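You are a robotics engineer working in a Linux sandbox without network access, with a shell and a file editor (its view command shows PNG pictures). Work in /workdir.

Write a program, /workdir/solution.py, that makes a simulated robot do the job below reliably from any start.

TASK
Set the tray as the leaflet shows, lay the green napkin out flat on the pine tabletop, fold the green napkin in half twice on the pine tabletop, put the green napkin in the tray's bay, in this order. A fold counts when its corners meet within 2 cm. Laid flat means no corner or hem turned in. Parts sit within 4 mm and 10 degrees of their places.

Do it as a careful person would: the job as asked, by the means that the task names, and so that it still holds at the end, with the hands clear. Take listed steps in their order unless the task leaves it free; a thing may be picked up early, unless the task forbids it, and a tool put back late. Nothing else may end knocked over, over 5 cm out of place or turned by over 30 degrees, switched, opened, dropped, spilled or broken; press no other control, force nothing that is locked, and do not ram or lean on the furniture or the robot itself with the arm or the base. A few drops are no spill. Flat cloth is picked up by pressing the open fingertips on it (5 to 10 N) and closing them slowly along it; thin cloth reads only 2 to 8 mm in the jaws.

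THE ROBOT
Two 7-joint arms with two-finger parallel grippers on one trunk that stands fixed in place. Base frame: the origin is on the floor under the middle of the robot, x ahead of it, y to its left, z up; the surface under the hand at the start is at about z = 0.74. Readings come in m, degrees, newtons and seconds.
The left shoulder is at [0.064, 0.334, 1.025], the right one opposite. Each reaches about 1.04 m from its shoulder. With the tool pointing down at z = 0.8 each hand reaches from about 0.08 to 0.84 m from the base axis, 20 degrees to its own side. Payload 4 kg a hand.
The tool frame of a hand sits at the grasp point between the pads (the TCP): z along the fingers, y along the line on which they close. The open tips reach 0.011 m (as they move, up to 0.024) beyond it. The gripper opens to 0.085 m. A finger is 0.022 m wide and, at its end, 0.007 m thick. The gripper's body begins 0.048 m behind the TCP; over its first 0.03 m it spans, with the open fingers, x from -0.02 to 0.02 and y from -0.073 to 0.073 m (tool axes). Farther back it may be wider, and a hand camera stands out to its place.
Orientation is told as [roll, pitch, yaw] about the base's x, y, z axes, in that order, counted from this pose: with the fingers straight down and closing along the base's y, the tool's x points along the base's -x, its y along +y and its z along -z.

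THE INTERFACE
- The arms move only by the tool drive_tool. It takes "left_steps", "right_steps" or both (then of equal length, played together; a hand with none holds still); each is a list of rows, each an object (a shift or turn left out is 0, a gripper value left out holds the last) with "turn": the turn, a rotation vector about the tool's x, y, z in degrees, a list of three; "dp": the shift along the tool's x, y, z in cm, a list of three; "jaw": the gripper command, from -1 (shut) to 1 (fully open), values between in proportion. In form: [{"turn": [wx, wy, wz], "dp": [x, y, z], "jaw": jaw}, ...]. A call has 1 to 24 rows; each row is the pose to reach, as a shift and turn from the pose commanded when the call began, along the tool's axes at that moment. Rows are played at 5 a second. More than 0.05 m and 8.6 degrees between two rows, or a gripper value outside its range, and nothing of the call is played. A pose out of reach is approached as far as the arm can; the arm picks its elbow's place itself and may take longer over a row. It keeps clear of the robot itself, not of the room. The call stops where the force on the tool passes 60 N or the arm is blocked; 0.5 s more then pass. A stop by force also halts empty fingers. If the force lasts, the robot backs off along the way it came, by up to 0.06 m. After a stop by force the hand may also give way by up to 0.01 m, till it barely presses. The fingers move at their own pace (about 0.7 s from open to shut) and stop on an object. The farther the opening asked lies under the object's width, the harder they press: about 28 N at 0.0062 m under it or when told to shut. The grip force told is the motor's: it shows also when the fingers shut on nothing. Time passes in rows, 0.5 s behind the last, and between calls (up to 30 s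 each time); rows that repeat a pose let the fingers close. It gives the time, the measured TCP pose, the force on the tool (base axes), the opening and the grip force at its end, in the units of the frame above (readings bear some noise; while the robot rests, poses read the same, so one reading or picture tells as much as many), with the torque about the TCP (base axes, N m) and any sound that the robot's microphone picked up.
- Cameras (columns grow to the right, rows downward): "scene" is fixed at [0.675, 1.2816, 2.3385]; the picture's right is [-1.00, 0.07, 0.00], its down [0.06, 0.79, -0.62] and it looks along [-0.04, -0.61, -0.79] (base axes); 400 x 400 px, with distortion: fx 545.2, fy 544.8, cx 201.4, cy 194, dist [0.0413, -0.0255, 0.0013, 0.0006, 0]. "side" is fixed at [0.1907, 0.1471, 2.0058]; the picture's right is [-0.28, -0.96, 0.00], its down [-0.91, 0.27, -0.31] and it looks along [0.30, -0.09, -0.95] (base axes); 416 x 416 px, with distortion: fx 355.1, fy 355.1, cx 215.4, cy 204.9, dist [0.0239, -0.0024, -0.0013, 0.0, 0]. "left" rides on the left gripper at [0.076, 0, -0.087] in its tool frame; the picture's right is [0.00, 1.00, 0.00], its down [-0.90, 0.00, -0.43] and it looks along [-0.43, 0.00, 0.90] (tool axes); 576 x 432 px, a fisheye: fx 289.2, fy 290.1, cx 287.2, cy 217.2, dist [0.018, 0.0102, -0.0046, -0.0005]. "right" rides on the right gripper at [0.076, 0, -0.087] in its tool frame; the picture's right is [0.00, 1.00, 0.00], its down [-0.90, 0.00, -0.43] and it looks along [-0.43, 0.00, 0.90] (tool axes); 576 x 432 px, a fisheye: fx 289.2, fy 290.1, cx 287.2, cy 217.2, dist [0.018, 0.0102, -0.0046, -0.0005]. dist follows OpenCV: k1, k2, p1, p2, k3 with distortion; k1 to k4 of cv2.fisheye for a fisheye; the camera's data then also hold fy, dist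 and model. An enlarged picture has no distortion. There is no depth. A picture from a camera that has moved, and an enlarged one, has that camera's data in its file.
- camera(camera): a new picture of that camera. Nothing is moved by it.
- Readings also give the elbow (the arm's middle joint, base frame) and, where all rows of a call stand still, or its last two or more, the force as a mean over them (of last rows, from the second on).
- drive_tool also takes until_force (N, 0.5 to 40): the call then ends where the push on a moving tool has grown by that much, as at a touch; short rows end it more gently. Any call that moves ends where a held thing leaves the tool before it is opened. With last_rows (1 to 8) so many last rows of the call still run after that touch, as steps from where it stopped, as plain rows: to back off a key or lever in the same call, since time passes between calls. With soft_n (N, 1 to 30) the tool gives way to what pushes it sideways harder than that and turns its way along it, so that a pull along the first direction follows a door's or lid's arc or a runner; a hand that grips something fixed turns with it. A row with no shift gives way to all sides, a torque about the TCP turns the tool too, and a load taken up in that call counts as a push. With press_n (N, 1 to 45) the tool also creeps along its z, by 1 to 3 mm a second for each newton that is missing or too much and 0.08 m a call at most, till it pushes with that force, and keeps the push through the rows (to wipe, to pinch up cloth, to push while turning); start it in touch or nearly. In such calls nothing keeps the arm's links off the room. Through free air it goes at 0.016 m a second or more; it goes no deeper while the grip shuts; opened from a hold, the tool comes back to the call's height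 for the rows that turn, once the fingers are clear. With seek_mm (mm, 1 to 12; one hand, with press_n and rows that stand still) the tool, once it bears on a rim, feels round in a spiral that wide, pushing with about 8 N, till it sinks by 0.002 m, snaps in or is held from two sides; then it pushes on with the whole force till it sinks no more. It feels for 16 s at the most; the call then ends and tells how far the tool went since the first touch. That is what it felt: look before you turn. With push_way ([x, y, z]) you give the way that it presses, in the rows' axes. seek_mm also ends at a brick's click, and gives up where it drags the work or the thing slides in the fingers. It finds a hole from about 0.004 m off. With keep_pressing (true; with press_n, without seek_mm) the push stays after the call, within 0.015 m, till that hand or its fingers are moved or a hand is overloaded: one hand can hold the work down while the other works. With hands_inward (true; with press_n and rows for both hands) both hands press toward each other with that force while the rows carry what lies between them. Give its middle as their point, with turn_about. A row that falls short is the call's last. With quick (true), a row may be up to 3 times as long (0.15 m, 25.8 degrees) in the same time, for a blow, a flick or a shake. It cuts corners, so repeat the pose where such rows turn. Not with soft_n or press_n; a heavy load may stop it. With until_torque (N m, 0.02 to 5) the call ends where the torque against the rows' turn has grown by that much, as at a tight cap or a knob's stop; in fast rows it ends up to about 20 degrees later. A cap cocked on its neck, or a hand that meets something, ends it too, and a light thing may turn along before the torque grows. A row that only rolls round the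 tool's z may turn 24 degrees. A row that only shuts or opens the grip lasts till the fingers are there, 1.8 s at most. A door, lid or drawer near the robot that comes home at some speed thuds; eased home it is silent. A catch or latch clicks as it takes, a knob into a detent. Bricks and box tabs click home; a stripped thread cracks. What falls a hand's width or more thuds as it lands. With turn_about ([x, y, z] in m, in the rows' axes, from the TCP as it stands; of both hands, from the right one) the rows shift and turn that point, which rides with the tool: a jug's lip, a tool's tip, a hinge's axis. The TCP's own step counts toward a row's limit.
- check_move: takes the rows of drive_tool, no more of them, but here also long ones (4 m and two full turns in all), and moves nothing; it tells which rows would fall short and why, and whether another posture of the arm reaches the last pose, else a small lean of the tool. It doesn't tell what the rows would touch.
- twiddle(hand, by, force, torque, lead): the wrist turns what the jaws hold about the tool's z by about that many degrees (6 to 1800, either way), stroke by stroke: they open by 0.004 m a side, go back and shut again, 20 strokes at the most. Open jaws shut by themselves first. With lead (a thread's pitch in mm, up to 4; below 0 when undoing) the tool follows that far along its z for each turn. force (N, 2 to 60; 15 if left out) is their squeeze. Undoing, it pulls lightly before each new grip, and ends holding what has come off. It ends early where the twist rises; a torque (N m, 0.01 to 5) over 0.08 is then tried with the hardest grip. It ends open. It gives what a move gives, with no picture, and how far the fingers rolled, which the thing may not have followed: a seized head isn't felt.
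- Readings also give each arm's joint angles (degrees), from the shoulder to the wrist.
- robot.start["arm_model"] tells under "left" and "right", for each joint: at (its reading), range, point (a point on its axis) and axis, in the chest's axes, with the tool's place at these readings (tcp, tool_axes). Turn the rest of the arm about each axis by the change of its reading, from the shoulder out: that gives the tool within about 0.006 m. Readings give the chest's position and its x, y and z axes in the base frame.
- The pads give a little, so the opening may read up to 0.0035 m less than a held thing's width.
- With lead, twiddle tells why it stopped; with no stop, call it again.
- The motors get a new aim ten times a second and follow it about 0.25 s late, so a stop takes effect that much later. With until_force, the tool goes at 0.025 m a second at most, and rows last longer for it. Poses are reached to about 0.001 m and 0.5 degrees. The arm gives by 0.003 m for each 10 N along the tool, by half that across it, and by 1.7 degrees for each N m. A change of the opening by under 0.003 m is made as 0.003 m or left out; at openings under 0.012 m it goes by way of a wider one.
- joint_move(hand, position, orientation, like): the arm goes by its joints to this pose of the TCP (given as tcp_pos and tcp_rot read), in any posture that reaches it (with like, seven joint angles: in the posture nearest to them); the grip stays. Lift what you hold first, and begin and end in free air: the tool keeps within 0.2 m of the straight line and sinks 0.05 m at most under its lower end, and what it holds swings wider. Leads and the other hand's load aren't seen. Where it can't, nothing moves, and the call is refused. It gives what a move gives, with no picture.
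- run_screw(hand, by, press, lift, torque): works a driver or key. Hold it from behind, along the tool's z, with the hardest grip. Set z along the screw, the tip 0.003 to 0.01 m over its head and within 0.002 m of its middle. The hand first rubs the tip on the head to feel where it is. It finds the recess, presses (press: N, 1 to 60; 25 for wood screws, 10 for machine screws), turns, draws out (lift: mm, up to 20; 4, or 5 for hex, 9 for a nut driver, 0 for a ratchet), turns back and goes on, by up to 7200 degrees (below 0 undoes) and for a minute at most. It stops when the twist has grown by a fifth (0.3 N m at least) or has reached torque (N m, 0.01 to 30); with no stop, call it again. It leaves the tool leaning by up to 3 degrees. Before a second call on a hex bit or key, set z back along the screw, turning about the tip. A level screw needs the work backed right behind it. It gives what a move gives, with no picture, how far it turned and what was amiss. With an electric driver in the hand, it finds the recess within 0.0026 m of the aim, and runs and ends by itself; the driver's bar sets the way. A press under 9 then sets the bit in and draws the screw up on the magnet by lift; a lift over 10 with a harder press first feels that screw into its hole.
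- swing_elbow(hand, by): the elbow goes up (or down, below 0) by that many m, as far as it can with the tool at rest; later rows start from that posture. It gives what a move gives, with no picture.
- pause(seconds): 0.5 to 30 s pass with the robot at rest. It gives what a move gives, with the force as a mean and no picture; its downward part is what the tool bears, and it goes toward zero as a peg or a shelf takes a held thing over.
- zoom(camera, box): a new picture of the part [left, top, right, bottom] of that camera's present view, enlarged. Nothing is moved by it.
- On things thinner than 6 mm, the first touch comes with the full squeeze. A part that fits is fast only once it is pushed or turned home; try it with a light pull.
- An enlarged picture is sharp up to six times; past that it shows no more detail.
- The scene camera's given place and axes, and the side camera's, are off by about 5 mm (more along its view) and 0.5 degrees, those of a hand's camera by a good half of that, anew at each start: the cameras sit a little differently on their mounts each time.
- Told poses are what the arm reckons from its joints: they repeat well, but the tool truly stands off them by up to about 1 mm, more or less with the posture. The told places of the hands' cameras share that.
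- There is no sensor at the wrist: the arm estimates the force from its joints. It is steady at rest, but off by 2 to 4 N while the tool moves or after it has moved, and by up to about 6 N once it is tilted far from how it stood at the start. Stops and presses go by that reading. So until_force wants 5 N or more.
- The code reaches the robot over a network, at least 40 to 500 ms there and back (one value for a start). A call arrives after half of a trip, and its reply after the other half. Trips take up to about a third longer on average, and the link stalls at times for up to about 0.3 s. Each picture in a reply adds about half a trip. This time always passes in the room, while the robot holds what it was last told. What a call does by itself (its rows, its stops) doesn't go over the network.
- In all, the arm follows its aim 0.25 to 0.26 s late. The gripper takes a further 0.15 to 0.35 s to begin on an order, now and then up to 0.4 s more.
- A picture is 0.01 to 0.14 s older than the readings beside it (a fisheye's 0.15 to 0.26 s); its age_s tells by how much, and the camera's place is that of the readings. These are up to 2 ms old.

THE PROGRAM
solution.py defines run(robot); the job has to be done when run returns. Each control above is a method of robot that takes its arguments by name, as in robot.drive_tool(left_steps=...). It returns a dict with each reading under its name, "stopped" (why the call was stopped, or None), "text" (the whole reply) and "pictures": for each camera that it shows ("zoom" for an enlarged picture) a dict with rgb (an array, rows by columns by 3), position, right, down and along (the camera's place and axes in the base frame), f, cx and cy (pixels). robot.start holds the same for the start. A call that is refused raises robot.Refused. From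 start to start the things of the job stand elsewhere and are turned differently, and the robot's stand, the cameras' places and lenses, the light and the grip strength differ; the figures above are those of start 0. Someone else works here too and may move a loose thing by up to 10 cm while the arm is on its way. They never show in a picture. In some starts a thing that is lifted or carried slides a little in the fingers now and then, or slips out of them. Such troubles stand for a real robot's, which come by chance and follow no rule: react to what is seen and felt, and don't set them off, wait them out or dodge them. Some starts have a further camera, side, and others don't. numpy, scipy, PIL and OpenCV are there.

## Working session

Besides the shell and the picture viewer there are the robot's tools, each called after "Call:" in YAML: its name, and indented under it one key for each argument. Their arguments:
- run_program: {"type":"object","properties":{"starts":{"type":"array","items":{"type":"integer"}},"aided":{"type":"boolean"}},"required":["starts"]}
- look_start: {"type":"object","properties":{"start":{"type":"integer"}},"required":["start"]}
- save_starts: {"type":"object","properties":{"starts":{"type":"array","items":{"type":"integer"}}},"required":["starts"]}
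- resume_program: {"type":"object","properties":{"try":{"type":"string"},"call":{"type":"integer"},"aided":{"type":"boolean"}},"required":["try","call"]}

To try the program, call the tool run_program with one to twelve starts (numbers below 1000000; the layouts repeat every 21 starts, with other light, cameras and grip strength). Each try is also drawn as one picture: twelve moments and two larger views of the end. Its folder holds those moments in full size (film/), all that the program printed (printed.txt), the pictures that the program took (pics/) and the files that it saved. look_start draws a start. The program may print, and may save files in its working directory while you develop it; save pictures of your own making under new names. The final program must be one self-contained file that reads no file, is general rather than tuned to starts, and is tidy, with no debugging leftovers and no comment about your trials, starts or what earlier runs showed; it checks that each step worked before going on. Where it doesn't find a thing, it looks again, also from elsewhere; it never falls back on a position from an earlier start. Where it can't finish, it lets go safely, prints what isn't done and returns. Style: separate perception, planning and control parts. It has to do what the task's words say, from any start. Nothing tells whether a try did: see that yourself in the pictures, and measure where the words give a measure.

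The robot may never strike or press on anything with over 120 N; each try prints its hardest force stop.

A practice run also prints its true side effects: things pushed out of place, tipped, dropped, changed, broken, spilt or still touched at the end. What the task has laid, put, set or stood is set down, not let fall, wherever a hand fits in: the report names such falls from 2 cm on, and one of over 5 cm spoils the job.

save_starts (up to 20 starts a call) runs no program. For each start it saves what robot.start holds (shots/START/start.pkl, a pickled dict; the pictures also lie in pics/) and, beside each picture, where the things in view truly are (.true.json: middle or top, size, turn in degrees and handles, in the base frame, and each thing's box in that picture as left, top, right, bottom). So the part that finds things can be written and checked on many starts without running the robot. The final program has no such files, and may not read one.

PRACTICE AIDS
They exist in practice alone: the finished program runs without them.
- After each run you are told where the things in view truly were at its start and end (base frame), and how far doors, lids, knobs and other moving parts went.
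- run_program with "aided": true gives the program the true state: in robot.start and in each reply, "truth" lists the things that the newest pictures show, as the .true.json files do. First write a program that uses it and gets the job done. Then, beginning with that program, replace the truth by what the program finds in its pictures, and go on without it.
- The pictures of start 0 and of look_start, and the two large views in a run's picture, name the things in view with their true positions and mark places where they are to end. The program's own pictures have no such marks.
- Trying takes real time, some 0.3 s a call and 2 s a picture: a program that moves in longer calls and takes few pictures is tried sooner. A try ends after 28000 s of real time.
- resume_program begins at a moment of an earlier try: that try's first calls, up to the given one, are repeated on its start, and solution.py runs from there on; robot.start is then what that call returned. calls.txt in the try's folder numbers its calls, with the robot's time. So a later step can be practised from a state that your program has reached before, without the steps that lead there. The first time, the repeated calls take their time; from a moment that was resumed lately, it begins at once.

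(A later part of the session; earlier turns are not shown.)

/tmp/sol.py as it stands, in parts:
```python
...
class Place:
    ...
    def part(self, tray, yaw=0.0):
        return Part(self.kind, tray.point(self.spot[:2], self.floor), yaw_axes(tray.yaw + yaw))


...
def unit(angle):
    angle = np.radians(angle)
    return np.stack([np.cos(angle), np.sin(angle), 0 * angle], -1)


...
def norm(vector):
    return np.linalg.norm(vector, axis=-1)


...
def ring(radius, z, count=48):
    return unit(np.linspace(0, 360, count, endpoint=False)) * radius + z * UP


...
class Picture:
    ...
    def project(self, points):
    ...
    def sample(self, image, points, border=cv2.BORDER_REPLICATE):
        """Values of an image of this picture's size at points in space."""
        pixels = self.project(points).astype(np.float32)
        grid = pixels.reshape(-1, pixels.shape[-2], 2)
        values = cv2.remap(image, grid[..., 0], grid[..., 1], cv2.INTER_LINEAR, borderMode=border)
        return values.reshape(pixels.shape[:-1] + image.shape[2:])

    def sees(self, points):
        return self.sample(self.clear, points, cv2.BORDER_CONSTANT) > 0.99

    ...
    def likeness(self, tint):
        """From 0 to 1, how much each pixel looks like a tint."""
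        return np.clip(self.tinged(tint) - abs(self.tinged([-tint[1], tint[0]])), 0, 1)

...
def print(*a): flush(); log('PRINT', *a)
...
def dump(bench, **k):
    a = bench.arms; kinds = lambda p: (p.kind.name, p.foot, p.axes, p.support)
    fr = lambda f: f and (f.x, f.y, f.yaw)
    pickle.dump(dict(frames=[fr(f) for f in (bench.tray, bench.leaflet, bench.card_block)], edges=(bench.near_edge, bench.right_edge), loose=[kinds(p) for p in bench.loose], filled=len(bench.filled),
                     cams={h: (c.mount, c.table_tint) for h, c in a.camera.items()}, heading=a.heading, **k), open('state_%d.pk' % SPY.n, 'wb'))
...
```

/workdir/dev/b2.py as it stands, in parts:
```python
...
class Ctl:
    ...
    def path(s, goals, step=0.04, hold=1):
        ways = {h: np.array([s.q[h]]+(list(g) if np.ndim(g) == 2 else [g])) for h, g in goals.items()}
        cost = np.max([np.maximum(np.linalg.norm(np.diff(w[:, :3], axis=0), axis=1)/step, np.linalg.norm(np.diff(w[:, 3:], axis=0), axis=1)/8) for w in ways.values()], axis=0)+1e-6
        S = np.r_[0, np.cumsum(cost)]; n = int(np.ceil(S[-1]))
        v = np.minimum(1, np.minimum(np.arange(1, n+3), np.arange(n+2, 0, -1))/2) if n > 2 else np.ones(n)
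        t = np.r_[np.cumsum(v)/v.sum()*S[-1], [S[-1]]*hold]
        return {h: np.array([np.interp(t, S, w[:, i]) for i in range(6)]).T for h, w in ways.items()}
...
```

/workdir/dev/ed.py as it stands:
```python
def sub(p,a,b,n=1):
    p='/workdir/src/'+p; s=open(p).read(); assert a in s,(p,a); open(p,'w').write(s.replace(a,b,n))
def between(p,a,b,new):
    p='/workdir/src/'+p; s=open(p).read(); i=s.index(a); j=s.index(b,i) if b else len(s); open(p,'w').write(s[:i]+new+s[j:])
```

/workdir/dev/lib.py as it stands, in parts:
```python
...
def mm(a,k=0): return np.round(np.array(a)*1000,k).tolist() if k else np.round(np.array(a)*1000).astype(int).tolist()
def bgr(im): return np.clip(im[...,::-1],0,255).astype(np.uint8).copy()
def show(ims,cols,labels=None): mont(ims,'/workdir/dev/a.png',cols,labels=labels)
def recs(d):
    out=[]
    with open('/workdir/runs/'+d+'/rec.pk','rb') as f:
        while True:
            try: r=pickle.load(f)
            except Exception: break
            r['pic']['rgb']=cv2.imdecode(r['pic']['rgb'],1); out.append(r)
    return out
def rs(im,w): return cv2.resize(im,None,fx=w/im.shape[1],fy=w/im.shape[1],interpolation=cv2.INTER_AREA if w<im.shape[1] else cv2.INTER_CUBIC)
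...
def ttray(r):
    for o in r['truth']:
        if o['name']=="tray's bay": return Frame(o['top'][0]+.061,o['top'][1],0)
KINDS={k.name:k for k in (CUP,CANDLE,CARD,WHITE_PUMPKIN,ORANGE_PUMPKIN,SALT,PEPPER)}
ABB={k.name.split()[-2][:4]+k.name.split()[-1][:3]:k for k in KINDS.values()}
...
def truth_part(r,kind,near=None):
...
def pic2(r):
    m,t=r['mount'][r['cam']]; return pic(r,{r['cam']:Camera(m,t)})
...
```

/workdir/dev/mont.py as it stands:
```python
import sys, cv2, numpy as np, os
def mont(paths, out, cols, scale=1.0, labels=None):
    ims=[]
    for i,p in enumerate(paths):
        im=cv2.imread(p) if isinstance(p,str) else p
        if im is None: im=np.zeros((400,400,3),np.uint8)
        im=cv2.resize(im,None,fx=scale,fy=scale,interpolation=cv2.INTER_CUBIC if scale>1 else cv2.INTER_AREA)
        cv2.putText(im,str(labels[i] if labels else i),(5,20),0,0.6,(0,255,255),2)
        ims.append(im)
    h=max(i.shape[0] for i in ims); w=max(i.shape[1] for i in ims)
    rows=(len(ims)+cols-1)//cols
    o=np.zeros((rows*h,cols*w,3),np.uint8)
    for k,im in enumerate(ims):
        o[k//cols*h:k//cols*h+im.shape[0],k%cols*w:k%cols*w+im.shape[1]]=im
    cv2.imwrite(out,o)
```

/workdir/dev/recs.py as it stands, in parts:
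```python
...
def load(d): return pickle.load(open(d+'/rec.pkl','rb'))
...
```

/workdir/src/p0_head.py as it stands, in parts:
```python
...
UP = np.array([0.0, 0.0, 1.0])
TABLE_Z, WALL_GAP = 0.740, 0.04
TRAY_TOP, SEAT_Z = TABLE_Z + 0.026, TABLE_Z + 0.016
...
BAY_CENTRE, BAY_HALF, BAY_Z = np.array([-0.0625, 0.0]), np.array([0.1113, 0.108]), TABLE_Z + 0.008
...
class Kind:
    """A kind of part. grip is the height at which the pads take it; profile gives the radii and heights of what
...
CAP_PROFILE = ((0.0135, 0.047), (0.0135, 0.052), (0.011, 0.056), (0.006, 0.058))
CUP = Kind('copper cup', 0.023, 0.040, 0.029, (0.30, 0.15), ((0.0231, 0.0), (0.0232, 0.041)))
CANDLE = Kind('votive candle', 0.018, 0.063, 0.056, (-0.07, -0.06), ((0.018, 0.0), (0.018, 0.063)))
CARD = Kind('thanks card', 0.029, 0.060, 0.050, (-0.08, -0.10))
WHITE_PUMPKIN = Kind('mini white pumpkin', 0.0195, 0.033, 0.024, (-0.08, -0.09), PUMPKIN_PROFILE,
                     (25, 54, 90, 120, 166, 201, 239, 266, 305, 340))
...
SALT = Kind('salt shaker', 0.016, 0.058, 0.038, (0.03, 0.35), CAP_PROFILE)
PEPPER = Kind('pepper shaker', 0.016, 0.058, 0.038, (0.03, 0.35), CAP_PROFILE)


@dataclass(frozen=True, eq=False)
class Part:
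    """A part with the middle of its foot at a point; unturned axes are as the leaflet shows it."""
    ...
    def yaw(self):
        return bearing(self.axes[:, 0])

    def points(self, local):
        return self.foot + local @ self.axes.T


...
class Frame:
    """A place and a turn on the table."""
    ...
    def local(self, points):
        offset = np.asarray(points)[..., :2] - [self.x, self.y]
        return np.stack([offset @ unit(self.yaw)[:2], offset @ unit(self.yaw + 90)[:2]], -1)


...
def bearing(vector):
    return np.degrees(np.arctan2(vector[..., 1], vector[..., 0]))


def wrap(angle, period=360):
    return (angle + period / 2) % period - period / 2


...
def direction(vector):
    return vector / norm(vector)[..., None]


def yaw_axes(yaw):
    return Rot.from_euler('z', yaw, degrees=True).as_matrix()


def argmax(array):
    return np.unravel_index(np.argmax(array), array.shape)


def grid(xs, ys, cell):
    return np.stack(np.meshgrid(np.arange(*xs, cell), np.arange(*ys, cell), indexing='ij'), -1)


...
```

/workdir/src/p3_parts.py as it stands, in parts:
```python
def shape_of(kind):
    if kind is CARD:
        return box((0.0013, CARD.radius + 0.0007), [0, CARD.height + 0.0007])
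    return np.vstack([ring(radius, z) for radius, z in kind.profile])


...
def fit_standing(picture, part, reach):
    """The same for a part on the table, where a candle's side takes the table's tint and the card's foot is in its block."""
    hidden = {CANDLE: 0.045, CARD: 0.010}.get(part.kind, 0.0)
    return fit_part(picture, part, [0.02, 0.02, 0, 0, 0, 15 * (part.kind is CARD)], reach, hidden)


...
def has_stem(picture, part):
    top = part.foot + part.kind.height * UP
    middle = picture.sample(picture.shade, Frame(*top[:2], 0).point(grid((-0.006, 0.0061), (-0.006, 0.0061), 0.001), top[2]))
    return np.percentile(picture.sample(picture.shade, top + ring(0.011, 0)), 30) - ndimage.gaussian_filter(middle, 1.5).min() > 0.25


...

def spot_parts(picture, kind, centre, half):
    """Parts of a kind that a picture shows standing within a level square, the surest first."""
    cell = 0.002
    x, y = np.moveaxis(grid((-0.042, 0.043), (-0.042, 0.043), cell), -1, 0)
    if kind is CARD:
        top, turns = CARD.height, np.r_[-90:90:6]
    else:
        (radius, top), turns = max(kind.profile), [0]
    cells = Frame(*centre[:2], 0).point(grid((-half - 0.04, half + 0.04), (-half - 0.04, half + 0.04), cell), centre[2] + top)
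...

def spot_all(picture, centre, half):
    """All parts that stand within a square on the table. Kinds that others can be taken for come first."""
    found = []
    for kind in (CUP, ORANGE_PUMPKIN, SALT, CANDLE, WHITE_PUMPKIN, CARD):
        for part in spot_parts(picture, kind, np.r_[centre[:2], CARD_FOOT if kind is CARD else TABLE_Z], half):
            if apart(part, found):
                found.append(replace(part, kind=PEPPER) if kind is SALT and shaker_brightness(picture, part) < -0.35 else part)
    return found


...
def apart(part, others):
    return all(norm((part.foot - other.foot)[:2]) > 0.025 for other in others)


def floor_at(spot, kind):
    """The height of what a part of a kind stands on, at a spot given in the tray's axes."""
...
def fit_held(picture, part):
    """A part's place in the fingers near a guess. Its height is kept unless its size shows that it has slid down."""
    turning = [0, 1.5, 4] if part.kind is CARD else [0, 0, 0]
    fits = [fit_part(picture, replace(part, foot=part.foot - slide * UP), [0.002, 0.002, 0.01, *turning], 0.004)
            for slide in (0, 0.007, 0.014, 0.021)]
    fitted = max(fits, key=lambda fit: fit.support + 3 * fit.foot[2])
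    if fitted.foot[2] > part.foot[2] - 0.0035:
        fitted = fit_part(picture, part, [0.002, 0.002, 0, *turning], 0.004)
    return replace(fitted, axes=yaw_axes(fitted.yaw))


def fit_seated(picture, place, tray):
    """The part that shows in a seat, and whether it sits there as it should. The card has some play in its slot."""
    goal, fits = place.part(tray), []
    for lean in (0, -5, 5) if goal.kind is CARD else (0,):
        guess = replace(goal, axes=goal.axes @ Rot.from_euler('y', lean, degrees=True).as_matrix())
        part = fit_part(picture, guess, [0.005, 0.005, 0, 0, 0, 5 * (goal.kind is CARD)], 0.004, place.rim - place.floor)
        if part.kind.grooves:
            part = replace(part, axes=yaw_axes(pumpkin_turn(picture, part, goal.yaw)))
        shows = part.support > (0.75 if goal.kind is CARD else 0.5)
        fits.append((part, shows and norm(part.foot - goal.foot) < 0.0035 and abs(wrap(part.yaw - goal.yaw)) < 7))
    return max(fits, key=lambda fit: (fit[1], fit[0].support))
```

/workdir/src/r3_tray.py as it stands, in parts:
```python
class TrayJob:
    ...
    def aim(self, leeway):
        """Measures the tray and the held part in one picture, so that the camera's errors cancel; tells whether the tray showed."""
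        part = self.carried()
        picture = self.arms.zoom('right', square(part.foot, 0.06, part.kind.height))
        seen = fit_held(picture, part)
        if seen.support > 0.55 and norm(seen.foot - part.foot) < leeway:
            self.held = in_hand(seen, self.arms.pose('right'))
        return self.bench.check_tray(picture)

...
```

```bash
cd /workdir/dev; python - <<'E'
from ed import *
sub('p3_parts.py','part.foot[2] - 0.0035:','part.foot[2] - 0.003:')
sub('r3_tray.py','norm(seen.foot - part.foot) < leeway','norm((seen.foot - part.foot)[:2]) < leeway')
E
cat > t43.py <<'E'
from lib import *
ims=[];lab=[]
for d in ('035_start231','035_start237'):
    R=recs(d)
    for k,r in enumerate(R):
        os_=[o for o in r['truth'] if o['name'] in ('mini orange pumpkin',) and o['tilt']>20]
        if os_ and 'oranpum' in r['tag']:
            p=pic2(r); c=np.array(os_[0]['centre']); u=p.project(c); s=int(p.focal[0]*.045/norm(c-p.position))
            im=cv2.getRectSubPix(bgr(p.rgb),(2*s,2*s),tuple(u)); ims.append(rs(im,220)); lab.append('%s:%d %s'%(d[-3:],k,r['tag'][:4])); print(d,k,os_[0]['centre'],os_[0]['tilt'],os_[0]['size'],os_[0]['foot_top_z'])
show(ims,6,lab)
E
python t43.py
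```

```text
035_start231 38 [0.568, -0.339, 0.759] 79 [0.038, 0.039, 0.043] [0.735, 0.783]
035_start231 39 [0.568, -0.339, 0.759] 79 [0.038, 0.039, 0.043] [0.735, 0.783]
035_start231 40 [0.568, -0.339, 0.759] 79 [0.038, 0.039, 0.043] [0.735, 0.783]
035_start231 41 [0.568, -0.339, 0.759] 79 [0.038, 0.039, 0.043] [0.735, 0.783]
035_start231 42 [0.568, -0.339, 0.759] 79 [0.038, 0.039, 0.043] [0.735, 0.783]
035_start231 43 [0.628, -0.203, 0.81] 78 [0.038, 0.039, 0.043] [0.787, 0.833]
035_start231 44 [0.626, -0.203, 0.775] 79 [0.038, 0.039, 0.043] [0.751, 0.799]
035_start237 43 [0.58, -0.199, 0.768] 66 [0.038, 0.039, 0.043] [0.741, 0.795]
035_start237 44 [0.58, -0.199, 0.768] 66 [0.038, 0.039, 0.043] [0.741, 0.795]
035_start237 45 [0.58, -0.199, 0.768] 66 [0.038, 0.039, 0.043] [0.741, 0.795]
035_start237 46 [0.58, -0.199, 0.768] 66 [0.038, 0.039, 0.043] [0.741, 0.795]
035_start237 47 [0.58, -0.199, 0.768] 66 [0.038, 0.039, 0.043] [0.741, 0.795]
035_start237 48 [0.679, -0.199, 0.81] 66 [0.038, 0.039, 0.043] [0.782, 0.837]
035_start237 49 [0.678, -0.2, 0.776] 66 [0.038, 0.039, 0.043] [0.749, 0.803]
```

View /workdir/dev/a.png

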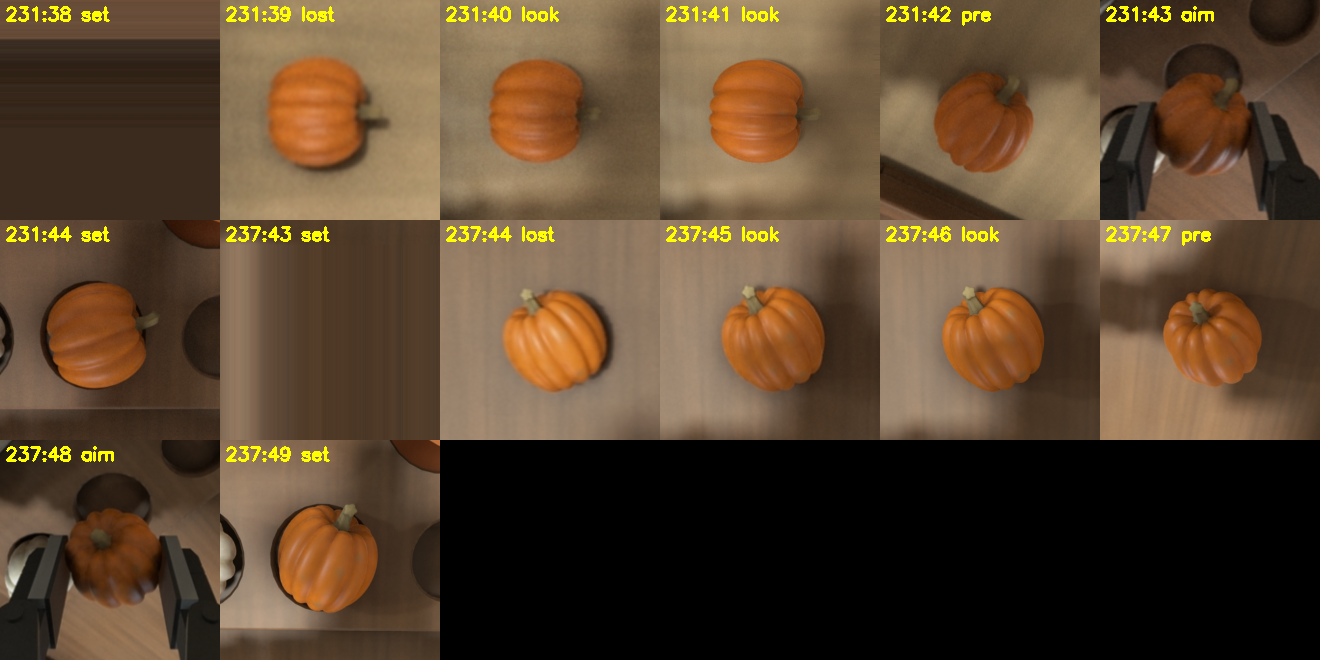

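```bash
cd /workdir/dev; cat > t44.py <<'E'
from lib import *
import re
# ground truth of the toppled data set
T=[]
for s in (300,301,303,304,306,308):
    d='036_start%d'%s; R=recs(d)
    for l in open('../runs/%s/log.txt'%d):
        m=re.match(r'\d (\w+) (\w+) k(\d+) az (-?\d+) \[.*\] (\d+)',l)
        if not m: continue
        kind=ABB[m[1]]; k=int(m[3]); rc=R[k+1]; p=pic2(rc)
        o=min([o for o in rc['truth'] if o['name']==kind.name],key=lambda o:norm(p.project(np.array(o['centre']))-288))
        T.append(dict(d=d,k=k,kind=kind.name,where=m[2],az=int(m[4]),tilt=o['tilt'],c=np.array(o['centre']),find=R[k],close=rc,ends=[r for r in R[k+2:k+4] if r['tag'].startswith('end')],tray=ttray(R[0])))
pickle.dump(T,open('lying.pk','wb'))
for t in T:
    if t['tilt']<60: continue
    p=pic2(t['close']); a=unit(np.array(float(t['az']))); b=np.cross(UP,a)
    pts=np.array([[t['c']+a*u+b*v for v in (-.013,-.009,0,.009,.013)] for u in np.linspace(-.018,.005,8)])
    print(t['d'][-3:],t['k'],t['kind'][:6],t['where'],' '.join('%.2f,%.2f'%tuple(x) for x in np.median(p.sample(p.tint,pts),0)))
E
python t44.py | grep -E "salt|pepp|votiv" | sort -k3,3
```

```text
300 37 pepper table 0.03,-0.04 -0.04,-0.21 -0.06,-0.23 -0.10,-0.29 -0.06,-0.28
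301 33 pepper block 0.16,0.08 -0.03,-0.13 -0.06,-0.19 -0.07,-0.19 0.01,-0.11
303 25 pepper bay 0.09,-0.06 -0.07,-0.19 -0.07,-0.20 -0.11,-0.25 0.08,-0.10
304 29 pepper block -0.21,-0.39 -0.15,-0.32 -0.09,-0.24 -0.04,-0.15 0.19,0.09
306 57 pepper table -0.02,-0.14 -0.05,-0.18 -0.07,-0.19 -0.05,-0.16 0.03,-0.02
308 34 pepper table -0.04,-0.19 -0.06,-0.24 -0.07,-0.22 -0.05,-0.20 0.05,-0.03
300 50 salt s table -0.09,-0.18 -0.12,-0.20 -0.12,-0.21 -0.11,-0.22 -0.11,-0.22
301 56 salt s table -0.10,-0.17 -0.12,-0.19 -0.11,-0.19 -0.11,-0.19 -0.10,-0.19
303 11 salt s block -0.14,-0.23 -0.16,-0.24 -0.16,-0.22 -0.13,-0.19 -0.10,-0.17
304 15 salt s bay -0.10,-0.19 -0.12,-0.21 -0.13,-0.21 -0.13,-0.24 -0.13,-0.23
306 28 salt s block -0.13,-0.21 -0.13,-0.21 -0.13,-0.21 -0.10,-0.18 -0.10,-0.15
308 20 salt s bay -0.14,-0.26 -0.15,-0.25 -0.15,-0.26 -0.13,-0.23 -0.11,-0.20
300 20 votive bay -0.07,-0.11 -0.08,-0.12 -0.10,-0.13 -0.11,-0.16 -0.12,-0.17
300 26 votive block -0.13,-0.18 -0.12,-0.17 -0.10,-0.13 -0.08,-0.12 -0.08,-0.11
301 28 votive table -0.08,-0.09 -0.09,-0.09 -0.09,-0.10 -0.07,-0.09 -0.06,-0.09
301 51 votive bay -0.05,-0.07 -0.08,-0.10 -0.14,-0.17 -0.15,-0.20 -0.15,-0.19
303 44 votive table -0.06,-0.07 -0.06,-0.08 -0.06,-0.08 -0.06,-0.07 -0.04,-0.06
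303 49 votive table -0.06,-0.05 -0.07,-0.08 -0.09,-0.10 -0.09,-0.11 -0.08,-0.10
304 40 votive table -0.07,-0.08 -0.08,-0.10 -0.09,-0.11 -0.10,-0.14 -0.11,-0.15
306 34 votive table -0.07,-0.05 -0.08,-0.09 -0.09,-0.12 -0.10,-0.12 -0.10,-0.12
306 48 votive block -0.07,-0.07 -0.08,-0.08 -0.08,-0.09 -0.08,-0.09 -0.08,-0.09
308 39 votive table -0.09,-0.12 -0.09,-0.12 -0.09,-0.12 -0.08,-0.12 -0.08,-0.10
308 44 votive table -0.07,-0.09 -0.08,-0.11 -0.10,-0.13 -0.11,-0.15 -0.11,-0.16
```

```bash
cd /workdir/dev; cp -r ../src ../src_v1; python - <<'E'
from ed import *
sub('p0_head.py','''PEPPER = Kind('pepper shaker', 0.016, 0.058, 0.038, (0.03, 0.35), CAP_PROFILE)
''','''PEPPER = Kind('pepper shaker', 0.016, 0.058, 0.038, (0.03, 0.35), CAP_PROFILE)
JAR_HEIGHT, JAR_TINT = 0.046, (-0.06, -0.16)
''')
sub('p0_head.py','''        return bearing(self.axes[:, 0])

''','''        return wrap(bearing(self.axes[:, 1]) - 90)

    @property
    def tilt(self):
        return np.degrees(np.arccos(np.clip(self.axes[2, 2], -1, 1)))

    @property
    def toppled(self):
        return self.tilt > 25

    @property
    def middle(self):
        return self.foot + self.axes[:, 2] * self.kind.height / 2

''')
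sub('p0_head.py','''def yaw_axes(yaw):
    return Rot.from_euler('z', yaw, degrees=True).as_matrix()
''','''def yaw_axes(yaw, tilt=0.0):
    """Axes turned about the upright, and tipped toward where they then face."""
    return Rot.from_euler('ZY', [yaw, tilt], degrees=True).as_matrix()
''')
between('p3_parts.py','def spot_parts(','def spot_all(','''def pumpkin_lie(picture, kind, middle):
    """The pumpkin with that middle as it stands or lies: its grooves run along the meridians of its axis."""
    cell, radius = 0.0004, 0.018
    flat = grid((-0.016, 0.016), (-0.016, 0.016), cell)
    facing = Rot.align_vectors([picture.position - middle], [UP])[0].as_matrix()
    normals = np.dstack([flat / radius, np.sqrt(np.clip(1 - (norm(flat) / radius) ** 2, 0, 1))]) @ facing.T
    shade, inside = picture.sample(picture.shade, middle + radius * normals), norm(flat) < 0.0145
    slopes = np.dstack(np.gradient(ndimage.gaussian_laplace(shade, 1.5)))[inside] @ facing.T[:2]
    across = direction(np.cross(normals[inside], np.cross(slopes, normals[inside])) + 1e-12)
    choices = [yaw_axes(yaw, tilt) for tilt in np.r_[0:91:5] for yaw in np.r_[0:360:8]]
    poles = np.array(choices)[:, :, 2].T
    askew = (across @ poles) ** 2 / (1.001 - (normals[inside] @ poles) ** 2)
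    axes = choices[np.argmin(np.minimum(norm(slopes), np.percentile(norm(slopes), 80)) @ np.minimum(askew, 0.5))]
    return Part(kind, middle - axes[:, 2] * kind.height / 2, axes)


def top_signs(picture, part):
    """How clearly a toppled part's top shows where it is supposed: a shaker's cap, a cup's dark mouth, a wick or a stem."""
    kind = part.kind
    aside = direction(np.cross(part.axes[:, 2], part.middle - picture.position))

    def across(image, low, high, half):
        axis = part.points(np.linspace(kind.height + low, kind.height + high, 12)[:, None] * UP)
        return picture.sample(image, axis[:, None] + np.linspace(-half, half, 41)[:, None] * aside).mean(0)

    if kind in (SALT, PEPPER):
        return across(picture.likeness(kind.tint), -0.010, -0.002, 0.008).mean()
    if kind is CUP:
        return np.median(across(picture.shade, -0.022, -0.018, 0.02)) - np.median(across(picture.shade, -0.001, 0.001, 0.012))
    low, high, half, width = (0.002, 0.006, 0.005, 5) if kind is CANDLE else (0.0, 0.008, 0.012, 8)
    colours = across(np.dstack([picture.tint, picture.shade]), low, high, half)
    sides = colours[width:-width] - colours[2 * width:], colours[width:-width] - colours[:-2 * width]
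    return np.sqrt(max(0, np.sum(sides[0] * sides[1], axis=1).max()))


def turned_over(part):
    axes = yaw_axes(part.yaw + 180, 180 - part.tilt)
    return replace(part, foot=part.middle - axes[:, 2] * part.kind.height / 2, axes=axes)


def matches(picture, tint, centre, half, turns, template):
    """The points and turns at which a template fits patches of a tint within a level square, with their scores.
    The template scores by means over masks, which it makes from the offsets along and across its turn."""
    cell, reach = 0.002, 0.048
    cells = Frame(*centre[:2], 0).point(grid((-half - reach, half + reach), (-half - reach, half + reach), cell), centre[2])
    view, seen = picture.sample(picture.likeness(tint), cells), picture.sees(cells)
    offsets = grid((-reach, reach + cell / 2), (-reach, reach + cell / 2), cell)

    def mean(mask):
        return cv2.filter2D(view * seen, -1, np.float32(mask / mask.sum()))

    scores = [template(mean, *np.moveaxis(Frame(0, 0, turn).local(offsets), -1, 0)) for turn in turns]
    score, best = np.max(scores, axis=0) * seen * (abs(cells - centre)[..., :2].max(-1) < half), np.argmax(scores, axis=0)
    peaks = zip(*np.nonzero((score == ndimage.maximum_filter(score, 15)) & (score > 0.25)))
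    return [(cells[peak], turns[best[peak]], score[peak]) for peak in peaks]


def edge_on_template(mean, x, y):
    line, short = abs(x) < 0.0016, abs(y) < 0.027
    flanks = [mean(short & (abs(x - side) < 0.0016)) for side in (-0.006, 0.006)]
    return mean(line & short) - mean(line & (abs(y) > 0.033) & (abs(y) < 0.043)) - np.minimum(*flanks)


def disc_template(radius):
    return lambda mean, x, y: mean(np.hypot(x, y) < radius) - mean(abs(np.hypot(x, y) - radius - 0.006) < 0.004)


def oblong_template(half_length, half_width):
    def template(mean, x, y):
        outside = np.maximum(abs(x) - half_length, abs(y) - half_width)
        return mean(outside < 0) - mean(abs(outside - 0.004) < 0.003)
    return template


def spot_parts(picture, kind, centre, half):
    """Parts of a kind that a picture shows standing within a level square, the surest first."""
    if kind is CARD:
        top, turns, template = CARD.height, np.r_[-90:90:6], edge_on_template
    else:
        top, turns, template = max(kind.profile)[1], [0], disc_template(max(kind.profile)[0])
    found = []
    for point, turn, _ in matches(picture, kind.tint, centre + top * UP, half, turns, template):
        part = fit_standing(picture, Part(kind, point - top * UP, yaw_axes(turn)), 0.008)
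        in_view = picture.sees(part.points(shape_of(kind))).mean()
        if kind in (CANDLE, WHITE_PUMPKIN) and has_stem(picture, part) != (kind is WHITE_PUMPKIN):
            continue
        if part.support * in_view > (0.8 if kind is CARD else 0.63):
            found.append(replace(part, support=part.support * in_view))
    return sorted(found, key=lambda part: -part.support)


def spot_toppled(picture, kind, centre, half, tray):
    """Parts of a kind that lie on their side on the table or in the tray, the surest first."""
    length, tint = (JAR_HEIGHT, JAR_TINT) if kind in (SALT, PEPPER) else (kind.height, kind.tint)
    turns, template = ([0], disc_template(kind.radius)) if kind.grooves else (np.r_[0:180:6], oblong_template(length / 2, kind.radius))
    found = []
    for level in (TABLE_Z, BAY_Z, TRAY_TOP):
        for point, turn, score in matches(picture, tint, np.r_[centre[:2], level + kind.radius], half, turns, template):
            floor = floor_at(tray.local(point), kind)
            if level != (TRAY_TOP if floor == SEAT_Z else floor):
                continue
            if kind.grooves:
                part = pumpkin_lie(picture, kind, point)
                ends = [part, turned_over(part)] if part.tilt > 60 else [part]
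            else:
                ends = [Part(kind, point - unit(yaw) * length / 2, yaw_axes(yaw, 90)) for yaw in (turn, turn + 180)]
            found.append(replace(max(ends, key=lambda end: top_signs(picture, end)), support=score))
    return sorted(found, key=lambda part: -part.support)


''')
sub('p3_parts.py','norm((part.foot - other.foot)[:2]) > 0.025','norm((part.middle - other.middle)[:2]) > 0.025')
sub('p3_parts.py',"replace(goal, axes=goal.axes @ Rot.from_euler('y', lean, degrees=True).as_matrix())","replace(goal, axes=yaw_axes(goal.yaw, lean))")
E
cat > t45.py <<'E'
from lib import *
T=pickle.load(open('lying.pk','rb'))
for t in sorted(T,key=lambda t:t['kind']):
    kind=KINDS[t['kind']]
    if t['tilt']<60 or kind is CARD: continue
    s='%s:%d %s %s t%d'%(t['d'][-3:],t['k'],t['kind'][:6],t['where'],t['tilt'])
    for key,half in (('find',.135),('close',.03)):
        p=pic2(t[key]); F=spot_toppled(p,kind,t['c'],half,t['tray'])
        hit=[f for f in F if norm((f.middle-t['c'])[:2])<.02]
        if hit:
            f=hit[0]; s+=' | %.2f %s az%+d top %.2f/%.2f'%(f.support,mm(f.middle-t['c']),wrap(f.yaw-t['az']),top_signs(p,f),top_signs(p,turned_over(f)))
        else: s+=' | none'
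        s+=' '+','.join('%.2f'%f.support for f in F if f not in hit)
    if hit:
        if abs(wrap(f.yaw-t['az']))>90: f=turned_over(f)
        s+=' ends '+' '.join('%s:%.2f'%(r['tag'][3:6],top_signs(pic2(r),f if r['tag'][3]=='0' else turned_over(f))) for r in t['ends'])
    print(s.replace(', ',','))
E
python t45.py
```

```text
300:45 copper table t90 | 0.78 [-1,1,0] az+0 top 0.18/-0.04  | 0.85 [2,0,0] az+180 top -0.02/-0.08  ends 0 c:0.59
301:22 copper bay t90 | 0.75 [-1,-1,0] az+178 top 0.30/-0.29 0.41 | 0.75 [-2,0,0] az+178 top 0.19/-0.26  ends 0 c:0.33 180:0.19
303:34 copper table t90 | 0.83 [1,-1,0] az+5 top -0.05/-0.11 0.67 | 0.80 [2,-2,0] az-175 top -0.07/-0.13  ends 0 c:0.97
304:21 copper block t90 | 0.70 [-1,-3,0] az-179 top 0.56/-0.17  | 0.81 [-2,-2,0] az-179 top 0.00/-0.28  ends 0 c:0.60 180:0.17
306:42 copper table t90 | 0.65 [-1,1,0] az-179 top -0.03/-0.70 0.56,0.54,0.42 | 0.76 [-2,0,0] az-179 top -0.16/-0.76  ends 0 c:0.77 180:-0.09
306:62 copper bay t90 | none  | 0.74 [-2,0,0] az-114 top -0.02/-0.67  ends 0 c:1.36
300:37 pepper table t90 | 0.79 [0,-1,0] az+10 top 0.64/0.00 0.55,0.33,0.33,0.33,0.33,0.33,0.33,0.32 | 0.68 [1,-1,0] az-14 top 0.56/0.00  ends 0 p:0.85
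301:33 pepper block t69 | 0.63 [-2,-3,1] az-13 top 0.88/0.00 0.52,0.52,0.52,0.52,0.45,0.36,0.34,0.30 | 0.63 [0,-3,1] az+5 top 0.92/0.00  ends 0 p:0.94 180:0.00
303:25 pepper bay t90 | 0.71 [0,1,0] az-2 top 0.60/0.00 0.78,0.52,0.52,0.52,0.42,0.26 | 0.71 [3,0,0] az-14 top 0.62/0.00  ends 0 p:0.80 180:0.01
304:29 pepper block t81 | 0.78 [-3,2,1] az+5 top 0.94/0.00 0.93,0.52,0.51,0.40,0.38,0.38,0.32 | 0.77 [-3,0,1] az-6 top 0.94/0.00  ends 0 p:0.95 180:0.00
306:57 pepper table t90 | 0.64 [3,0,0] az-7 top 0.76/0.00 0.30,0.27 | 0.68 [6,1,0] az-7 top 0.63/0.00  ends 0 p:0.83
308:34 pepper table t90 | 0.74 [2,-1,0] az-9 top 0.68/0.00 0.34,0.33,0.33,0.33,0.33 | 0.74 [4,0,0] az-15 top 0.56/0.00  ends 0 p:0.79
300:50 salt s table t90 | 0.84 [1,-2,0] az+1 top 0.67/0.00 0.84,0.75 | 0.76 [0,-1,0] az+1 top 0.51/0.00  ends 0 s:0.98 180:0.00
301:56 salt s table t90 | 0.90 [-1,-2,0] az-1 top 0.67/0.00 0.51,0.48,0.41,0.37,0.30 | 0.89 [0,-1,0] az-1 top 0.75/0.00  ends 0 s:0.98
303:11 salt s block t90 | 0.83 [0,3,0] az+4 top 0.58/0.00 0.69,0.63,0.48,0.47,0.45,0.43,0.39,0.34,0.30 | 0.87 [-1,-2,0] az+4 top 0.91/0.00  ends 0 s:0.98
304:15 salt s bay t90 | 0.92 [-1,-1,0] az+5 top 0.61/0.00  | 0.92 [-2,0,0] az+5 top 0.85/0.00  ends 0 s:0.88 180:0.00
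306:28 salt s block t71 | 0.87 [-1,5,2] az-11 top 0.99/0.00 0.55,0.54,0.53,0.51,0.49,0.47,0.43,0.41,0.41,0.38,0.32,0.32 | 0.88 [0,5,2] az-17 top 0.99/0.00  ends 0 s:0.92 180:0.00
308:20 salt s bay t90 | 0.93 [0,2,0] az+0 top 0.80/0.00  | 0.87 [-1,1,0] az+0 top 0.89/0.00  ends 0 s:0.99 180:0.00
300:20 votive bay t90 | 0.93 [1,-3,0] az-3 top 0.30/0.01 0.81,0.32 | 0.90 [0,-4,0] az-3 top 0.29/0.01  ends 0 v:0.21 180:0.01
300:26 votive block t90 | 0.90 [-1,5,0] az+0 top 0.62/0.02 0.62,0.59,0.59,0.58,0.55,0.53,0.41,0.41 | 0.91 [-2,4,0] az+0 top 0.56/0.02  ends 0 v:0.70
301:28 votive table t90 | 0.87 [1,-3,0] az+0 top 0.10/0.00 0.32 | 0.85 [2,-4,0] az+0 top 0.26/0.01  ends 0 v:0.12
301:51 votive bay t90 | 0.93 [-5,-1,0] az-3 top 0.17/0.01 0.27,0.25 | 0.88 [-4,0,0] az-3 top 0.47/0.01  ends 0 v:0.40
303:44 votive table t90 | 0.81 [1,-5,0] az+2 top 0.13/0.02  | 0.79 [2,-6,0] az+2 top 0.27/0.01  ends 0 v:0.54
303:49 votive table t90 | 0.85 [1,-3,0] az+4 top 0.07/0.00 0.51 | 0.77 [0,-4,0] az+4 top 0.15/0.01  ends 0 v:0.23 180:0.01
304:40 votive table t90 | 0.83 [-1,-5,0] az+3 top 0.13/0.02 0.65,0.55,0.27 | 0.80 [-2,-6,0] az+3 top 0.14/0.02  ends 0 v:0.31 180:0.02
306:34 votive table t90 | 0.86 [-1,-3,0] az+0 top 0.16/0.01 0.33,0.32,0.32,0.32,0.32,0.31,0.30,0.27 | 0.83 [-2,-2,0] az+0 top 0.25/0.02  ends 0 v:0.41
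306:48 votive block t90 | 0.93 [1,-3,0] az+2 top 0.32/0.00 0.68,0.66,0.62,0.59,0.57,0.54,0.54,0.54,0.52 | 0.90 [0,-2,0] az+2 top 0.49/0.02  ends 0 v:0.11 180:0.02
308:39 votive table t90 | 0.84 [3,-3,0] az-4 top 0.09/0.01 0.65,0.61,0.41,0.35,0.35 | 0.82 [4,-4,0] az-4 top 0.14/0.01  ends 0 v:0.09
308:44 votive table t90 | 0.88 [-3,-1,0] az-4 top 0.09/0.01 0.79,0.47,0.32,0.31,0.31,0.31 | 0.79 [-4,-4,0] az-4 top 0.13/0.00  ends 0 v:0.15
```

```bash
cd /workdir/dev; cat > t46.py <<'E'
from lib import *
import collections,time
if not os.path.exists('pumpk.pk'):
    D=[]
    for d in sorted(os.listdir('../runs')):
        if d[:3] not in ('034','035'): continue
        for k,r in enumerate(recs(d)):
            t=r['tag'].split()
            if len(t)==2 and t[1].endswith('pum') and t[0] in ('look','set','lost','pre'): D.append((d,k,r))
    pickle.dump(D,open('pumpk.pk','wb'))
D=pickle.load(open('pumpk.pk','rb')); out=collections.defaultdict(list); t0=time.time()
for d,k,r in D:
    kind=ABB[r['tag'].split()[1]]; p=pic2(r); os_=[o for o in r['truth'] if o['name']==kind.name]
    if not os_: continue
    o=os_[0]; c=np.array(o['centre']); 
    if not p.sees(c+ring(.02,0)).all(): continue
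    if o['tilt']<5:
        t=fit_standing(p,truth_part(r,kind),.004); f=pumpkin_lie(p,kind,t.middle); out[r['tag']].append(round(f.tilt))
    else:
        F=spot_toppled(p,kind,c,.03,Frame(.545,-.17,0) if '231' in d else Frame(.595,-.17,0))
        print(d,k,r['tag'],o['tilt'],[(round(f.support,2),mm(f.middle-c),round(f.yaw),round(f.tilt),round(top_signs(p,f),2),round(top_signs(p,turned_over(f)),2)) for f in F])
for k,v in out.items(): print(k,len(v),sorted(collections.Counter(v).items()))
print((time.time()-t0)/len(D))
T=pickle.load(open('lying.pk','rb'))
for t in T:
    if t['kind']=='copper cup' and t['tilt']>60:
        f=spot_toppled(pic2(t['close']),CUP,t['c'],.03,t['tray'])[0]
        if abs(wrap(f.yaw-t['az']))>90: f=turned_over(f)
        for r in t['ends']:
            p=pic2(r); g=f if r['tag'][3]=='0' else turned_over(f); pts=g.points(ring(.012,.04))
            print(t['k'],r['tag'],np.median(p.sample(p.tint,pts),0).round(2),np.median(p.sample(p.tint,g.points(ring(.021,.04))),0).round(2),(np.median(p.sample(p.shade,g.points(ring(.021,.04))))-np.median(p.sample(p.shade,pts))).round(2))
E
python t46.py
```

```text
035_start231 39 lost oranpum 79 [(0.9, [-2, 4, 0], -96, 75, 0.67, 0.06)]
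035_start231 40 look oranpum 79 [(0.91, [0, 6, 0], -92, 90, 0.18, 0.06)]
035_start231 41 look oranpum 79 [(0.92, [0, 4, 0], 84, 105, 0.11, 0.1)]
035_start231 42 pre oranpum 79 [(0.81, [0, 8, 0], -96, 90, 0.45, 0.2)]
035_start231 44 set oranpum 79 [(0.88, [-2, 6, 10], -72, 80, 0.53, 0.09)]
035_start237 44 lost oranpum 66 [(0.92, [-4, -2, -1], 32, 70, 0.18, 0.07)]
035_start237 45 look oranpum 66 [(0.89, [-4, -2, -1], 32, 70, 0.3, 0.15)]
035_start237 46 look oranpum 66 [(0.89, [-4, -2, -1], 32, 70, 0.33, 0.2)]
035_start237 47 pre oranpum 66 [(0.72, [-4, -2, -1], 32, 60, 0.64, 0.57)]
035_start237 49 set oranpum 66 [(0.85, [-4, 2, 9], -24, 70, 0.47, 0.26)]
look whitpum 44 [(5, 44)]
pre whitpum 22 [(5, 3), (10, 19)]
set whitpum 22 [(5, 22)]
look oranpum 48 [(0, 8), (5, 38), (10, 2)]
pre oranpum 23 [(5, 2), (10, 21)]
set oranpum 20 [(0, 6), (5, 14)]
0.082900472960547
45 end0 coppcup [1.32 0.4 ] [0.53 0.52] 0.97
22 end0 coppcup [1.15 0.5 ] [0.61 0.46] 0.66
22 end180 coppcup [0.74 0.84] [0.69 0.78] 0.12
34 end0 coppcup [1.39 0.26] [0.5  0.54] 1.13
21 end0 coppcup [1.35 0.25] [0.56 0.28] 0.76
21 end180 coppcup [0.69 0.74] [0.66 0.73] 0.02
42 end0 coppcup [1.45 0.02] [0.51 0.55] 1.21
42 end180 coppcup [0.53 0.6 ] [0.5  0.54] -0.05
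62 end0 coppcup [0.77 0.23] [0.33 0.19] 1.42
```

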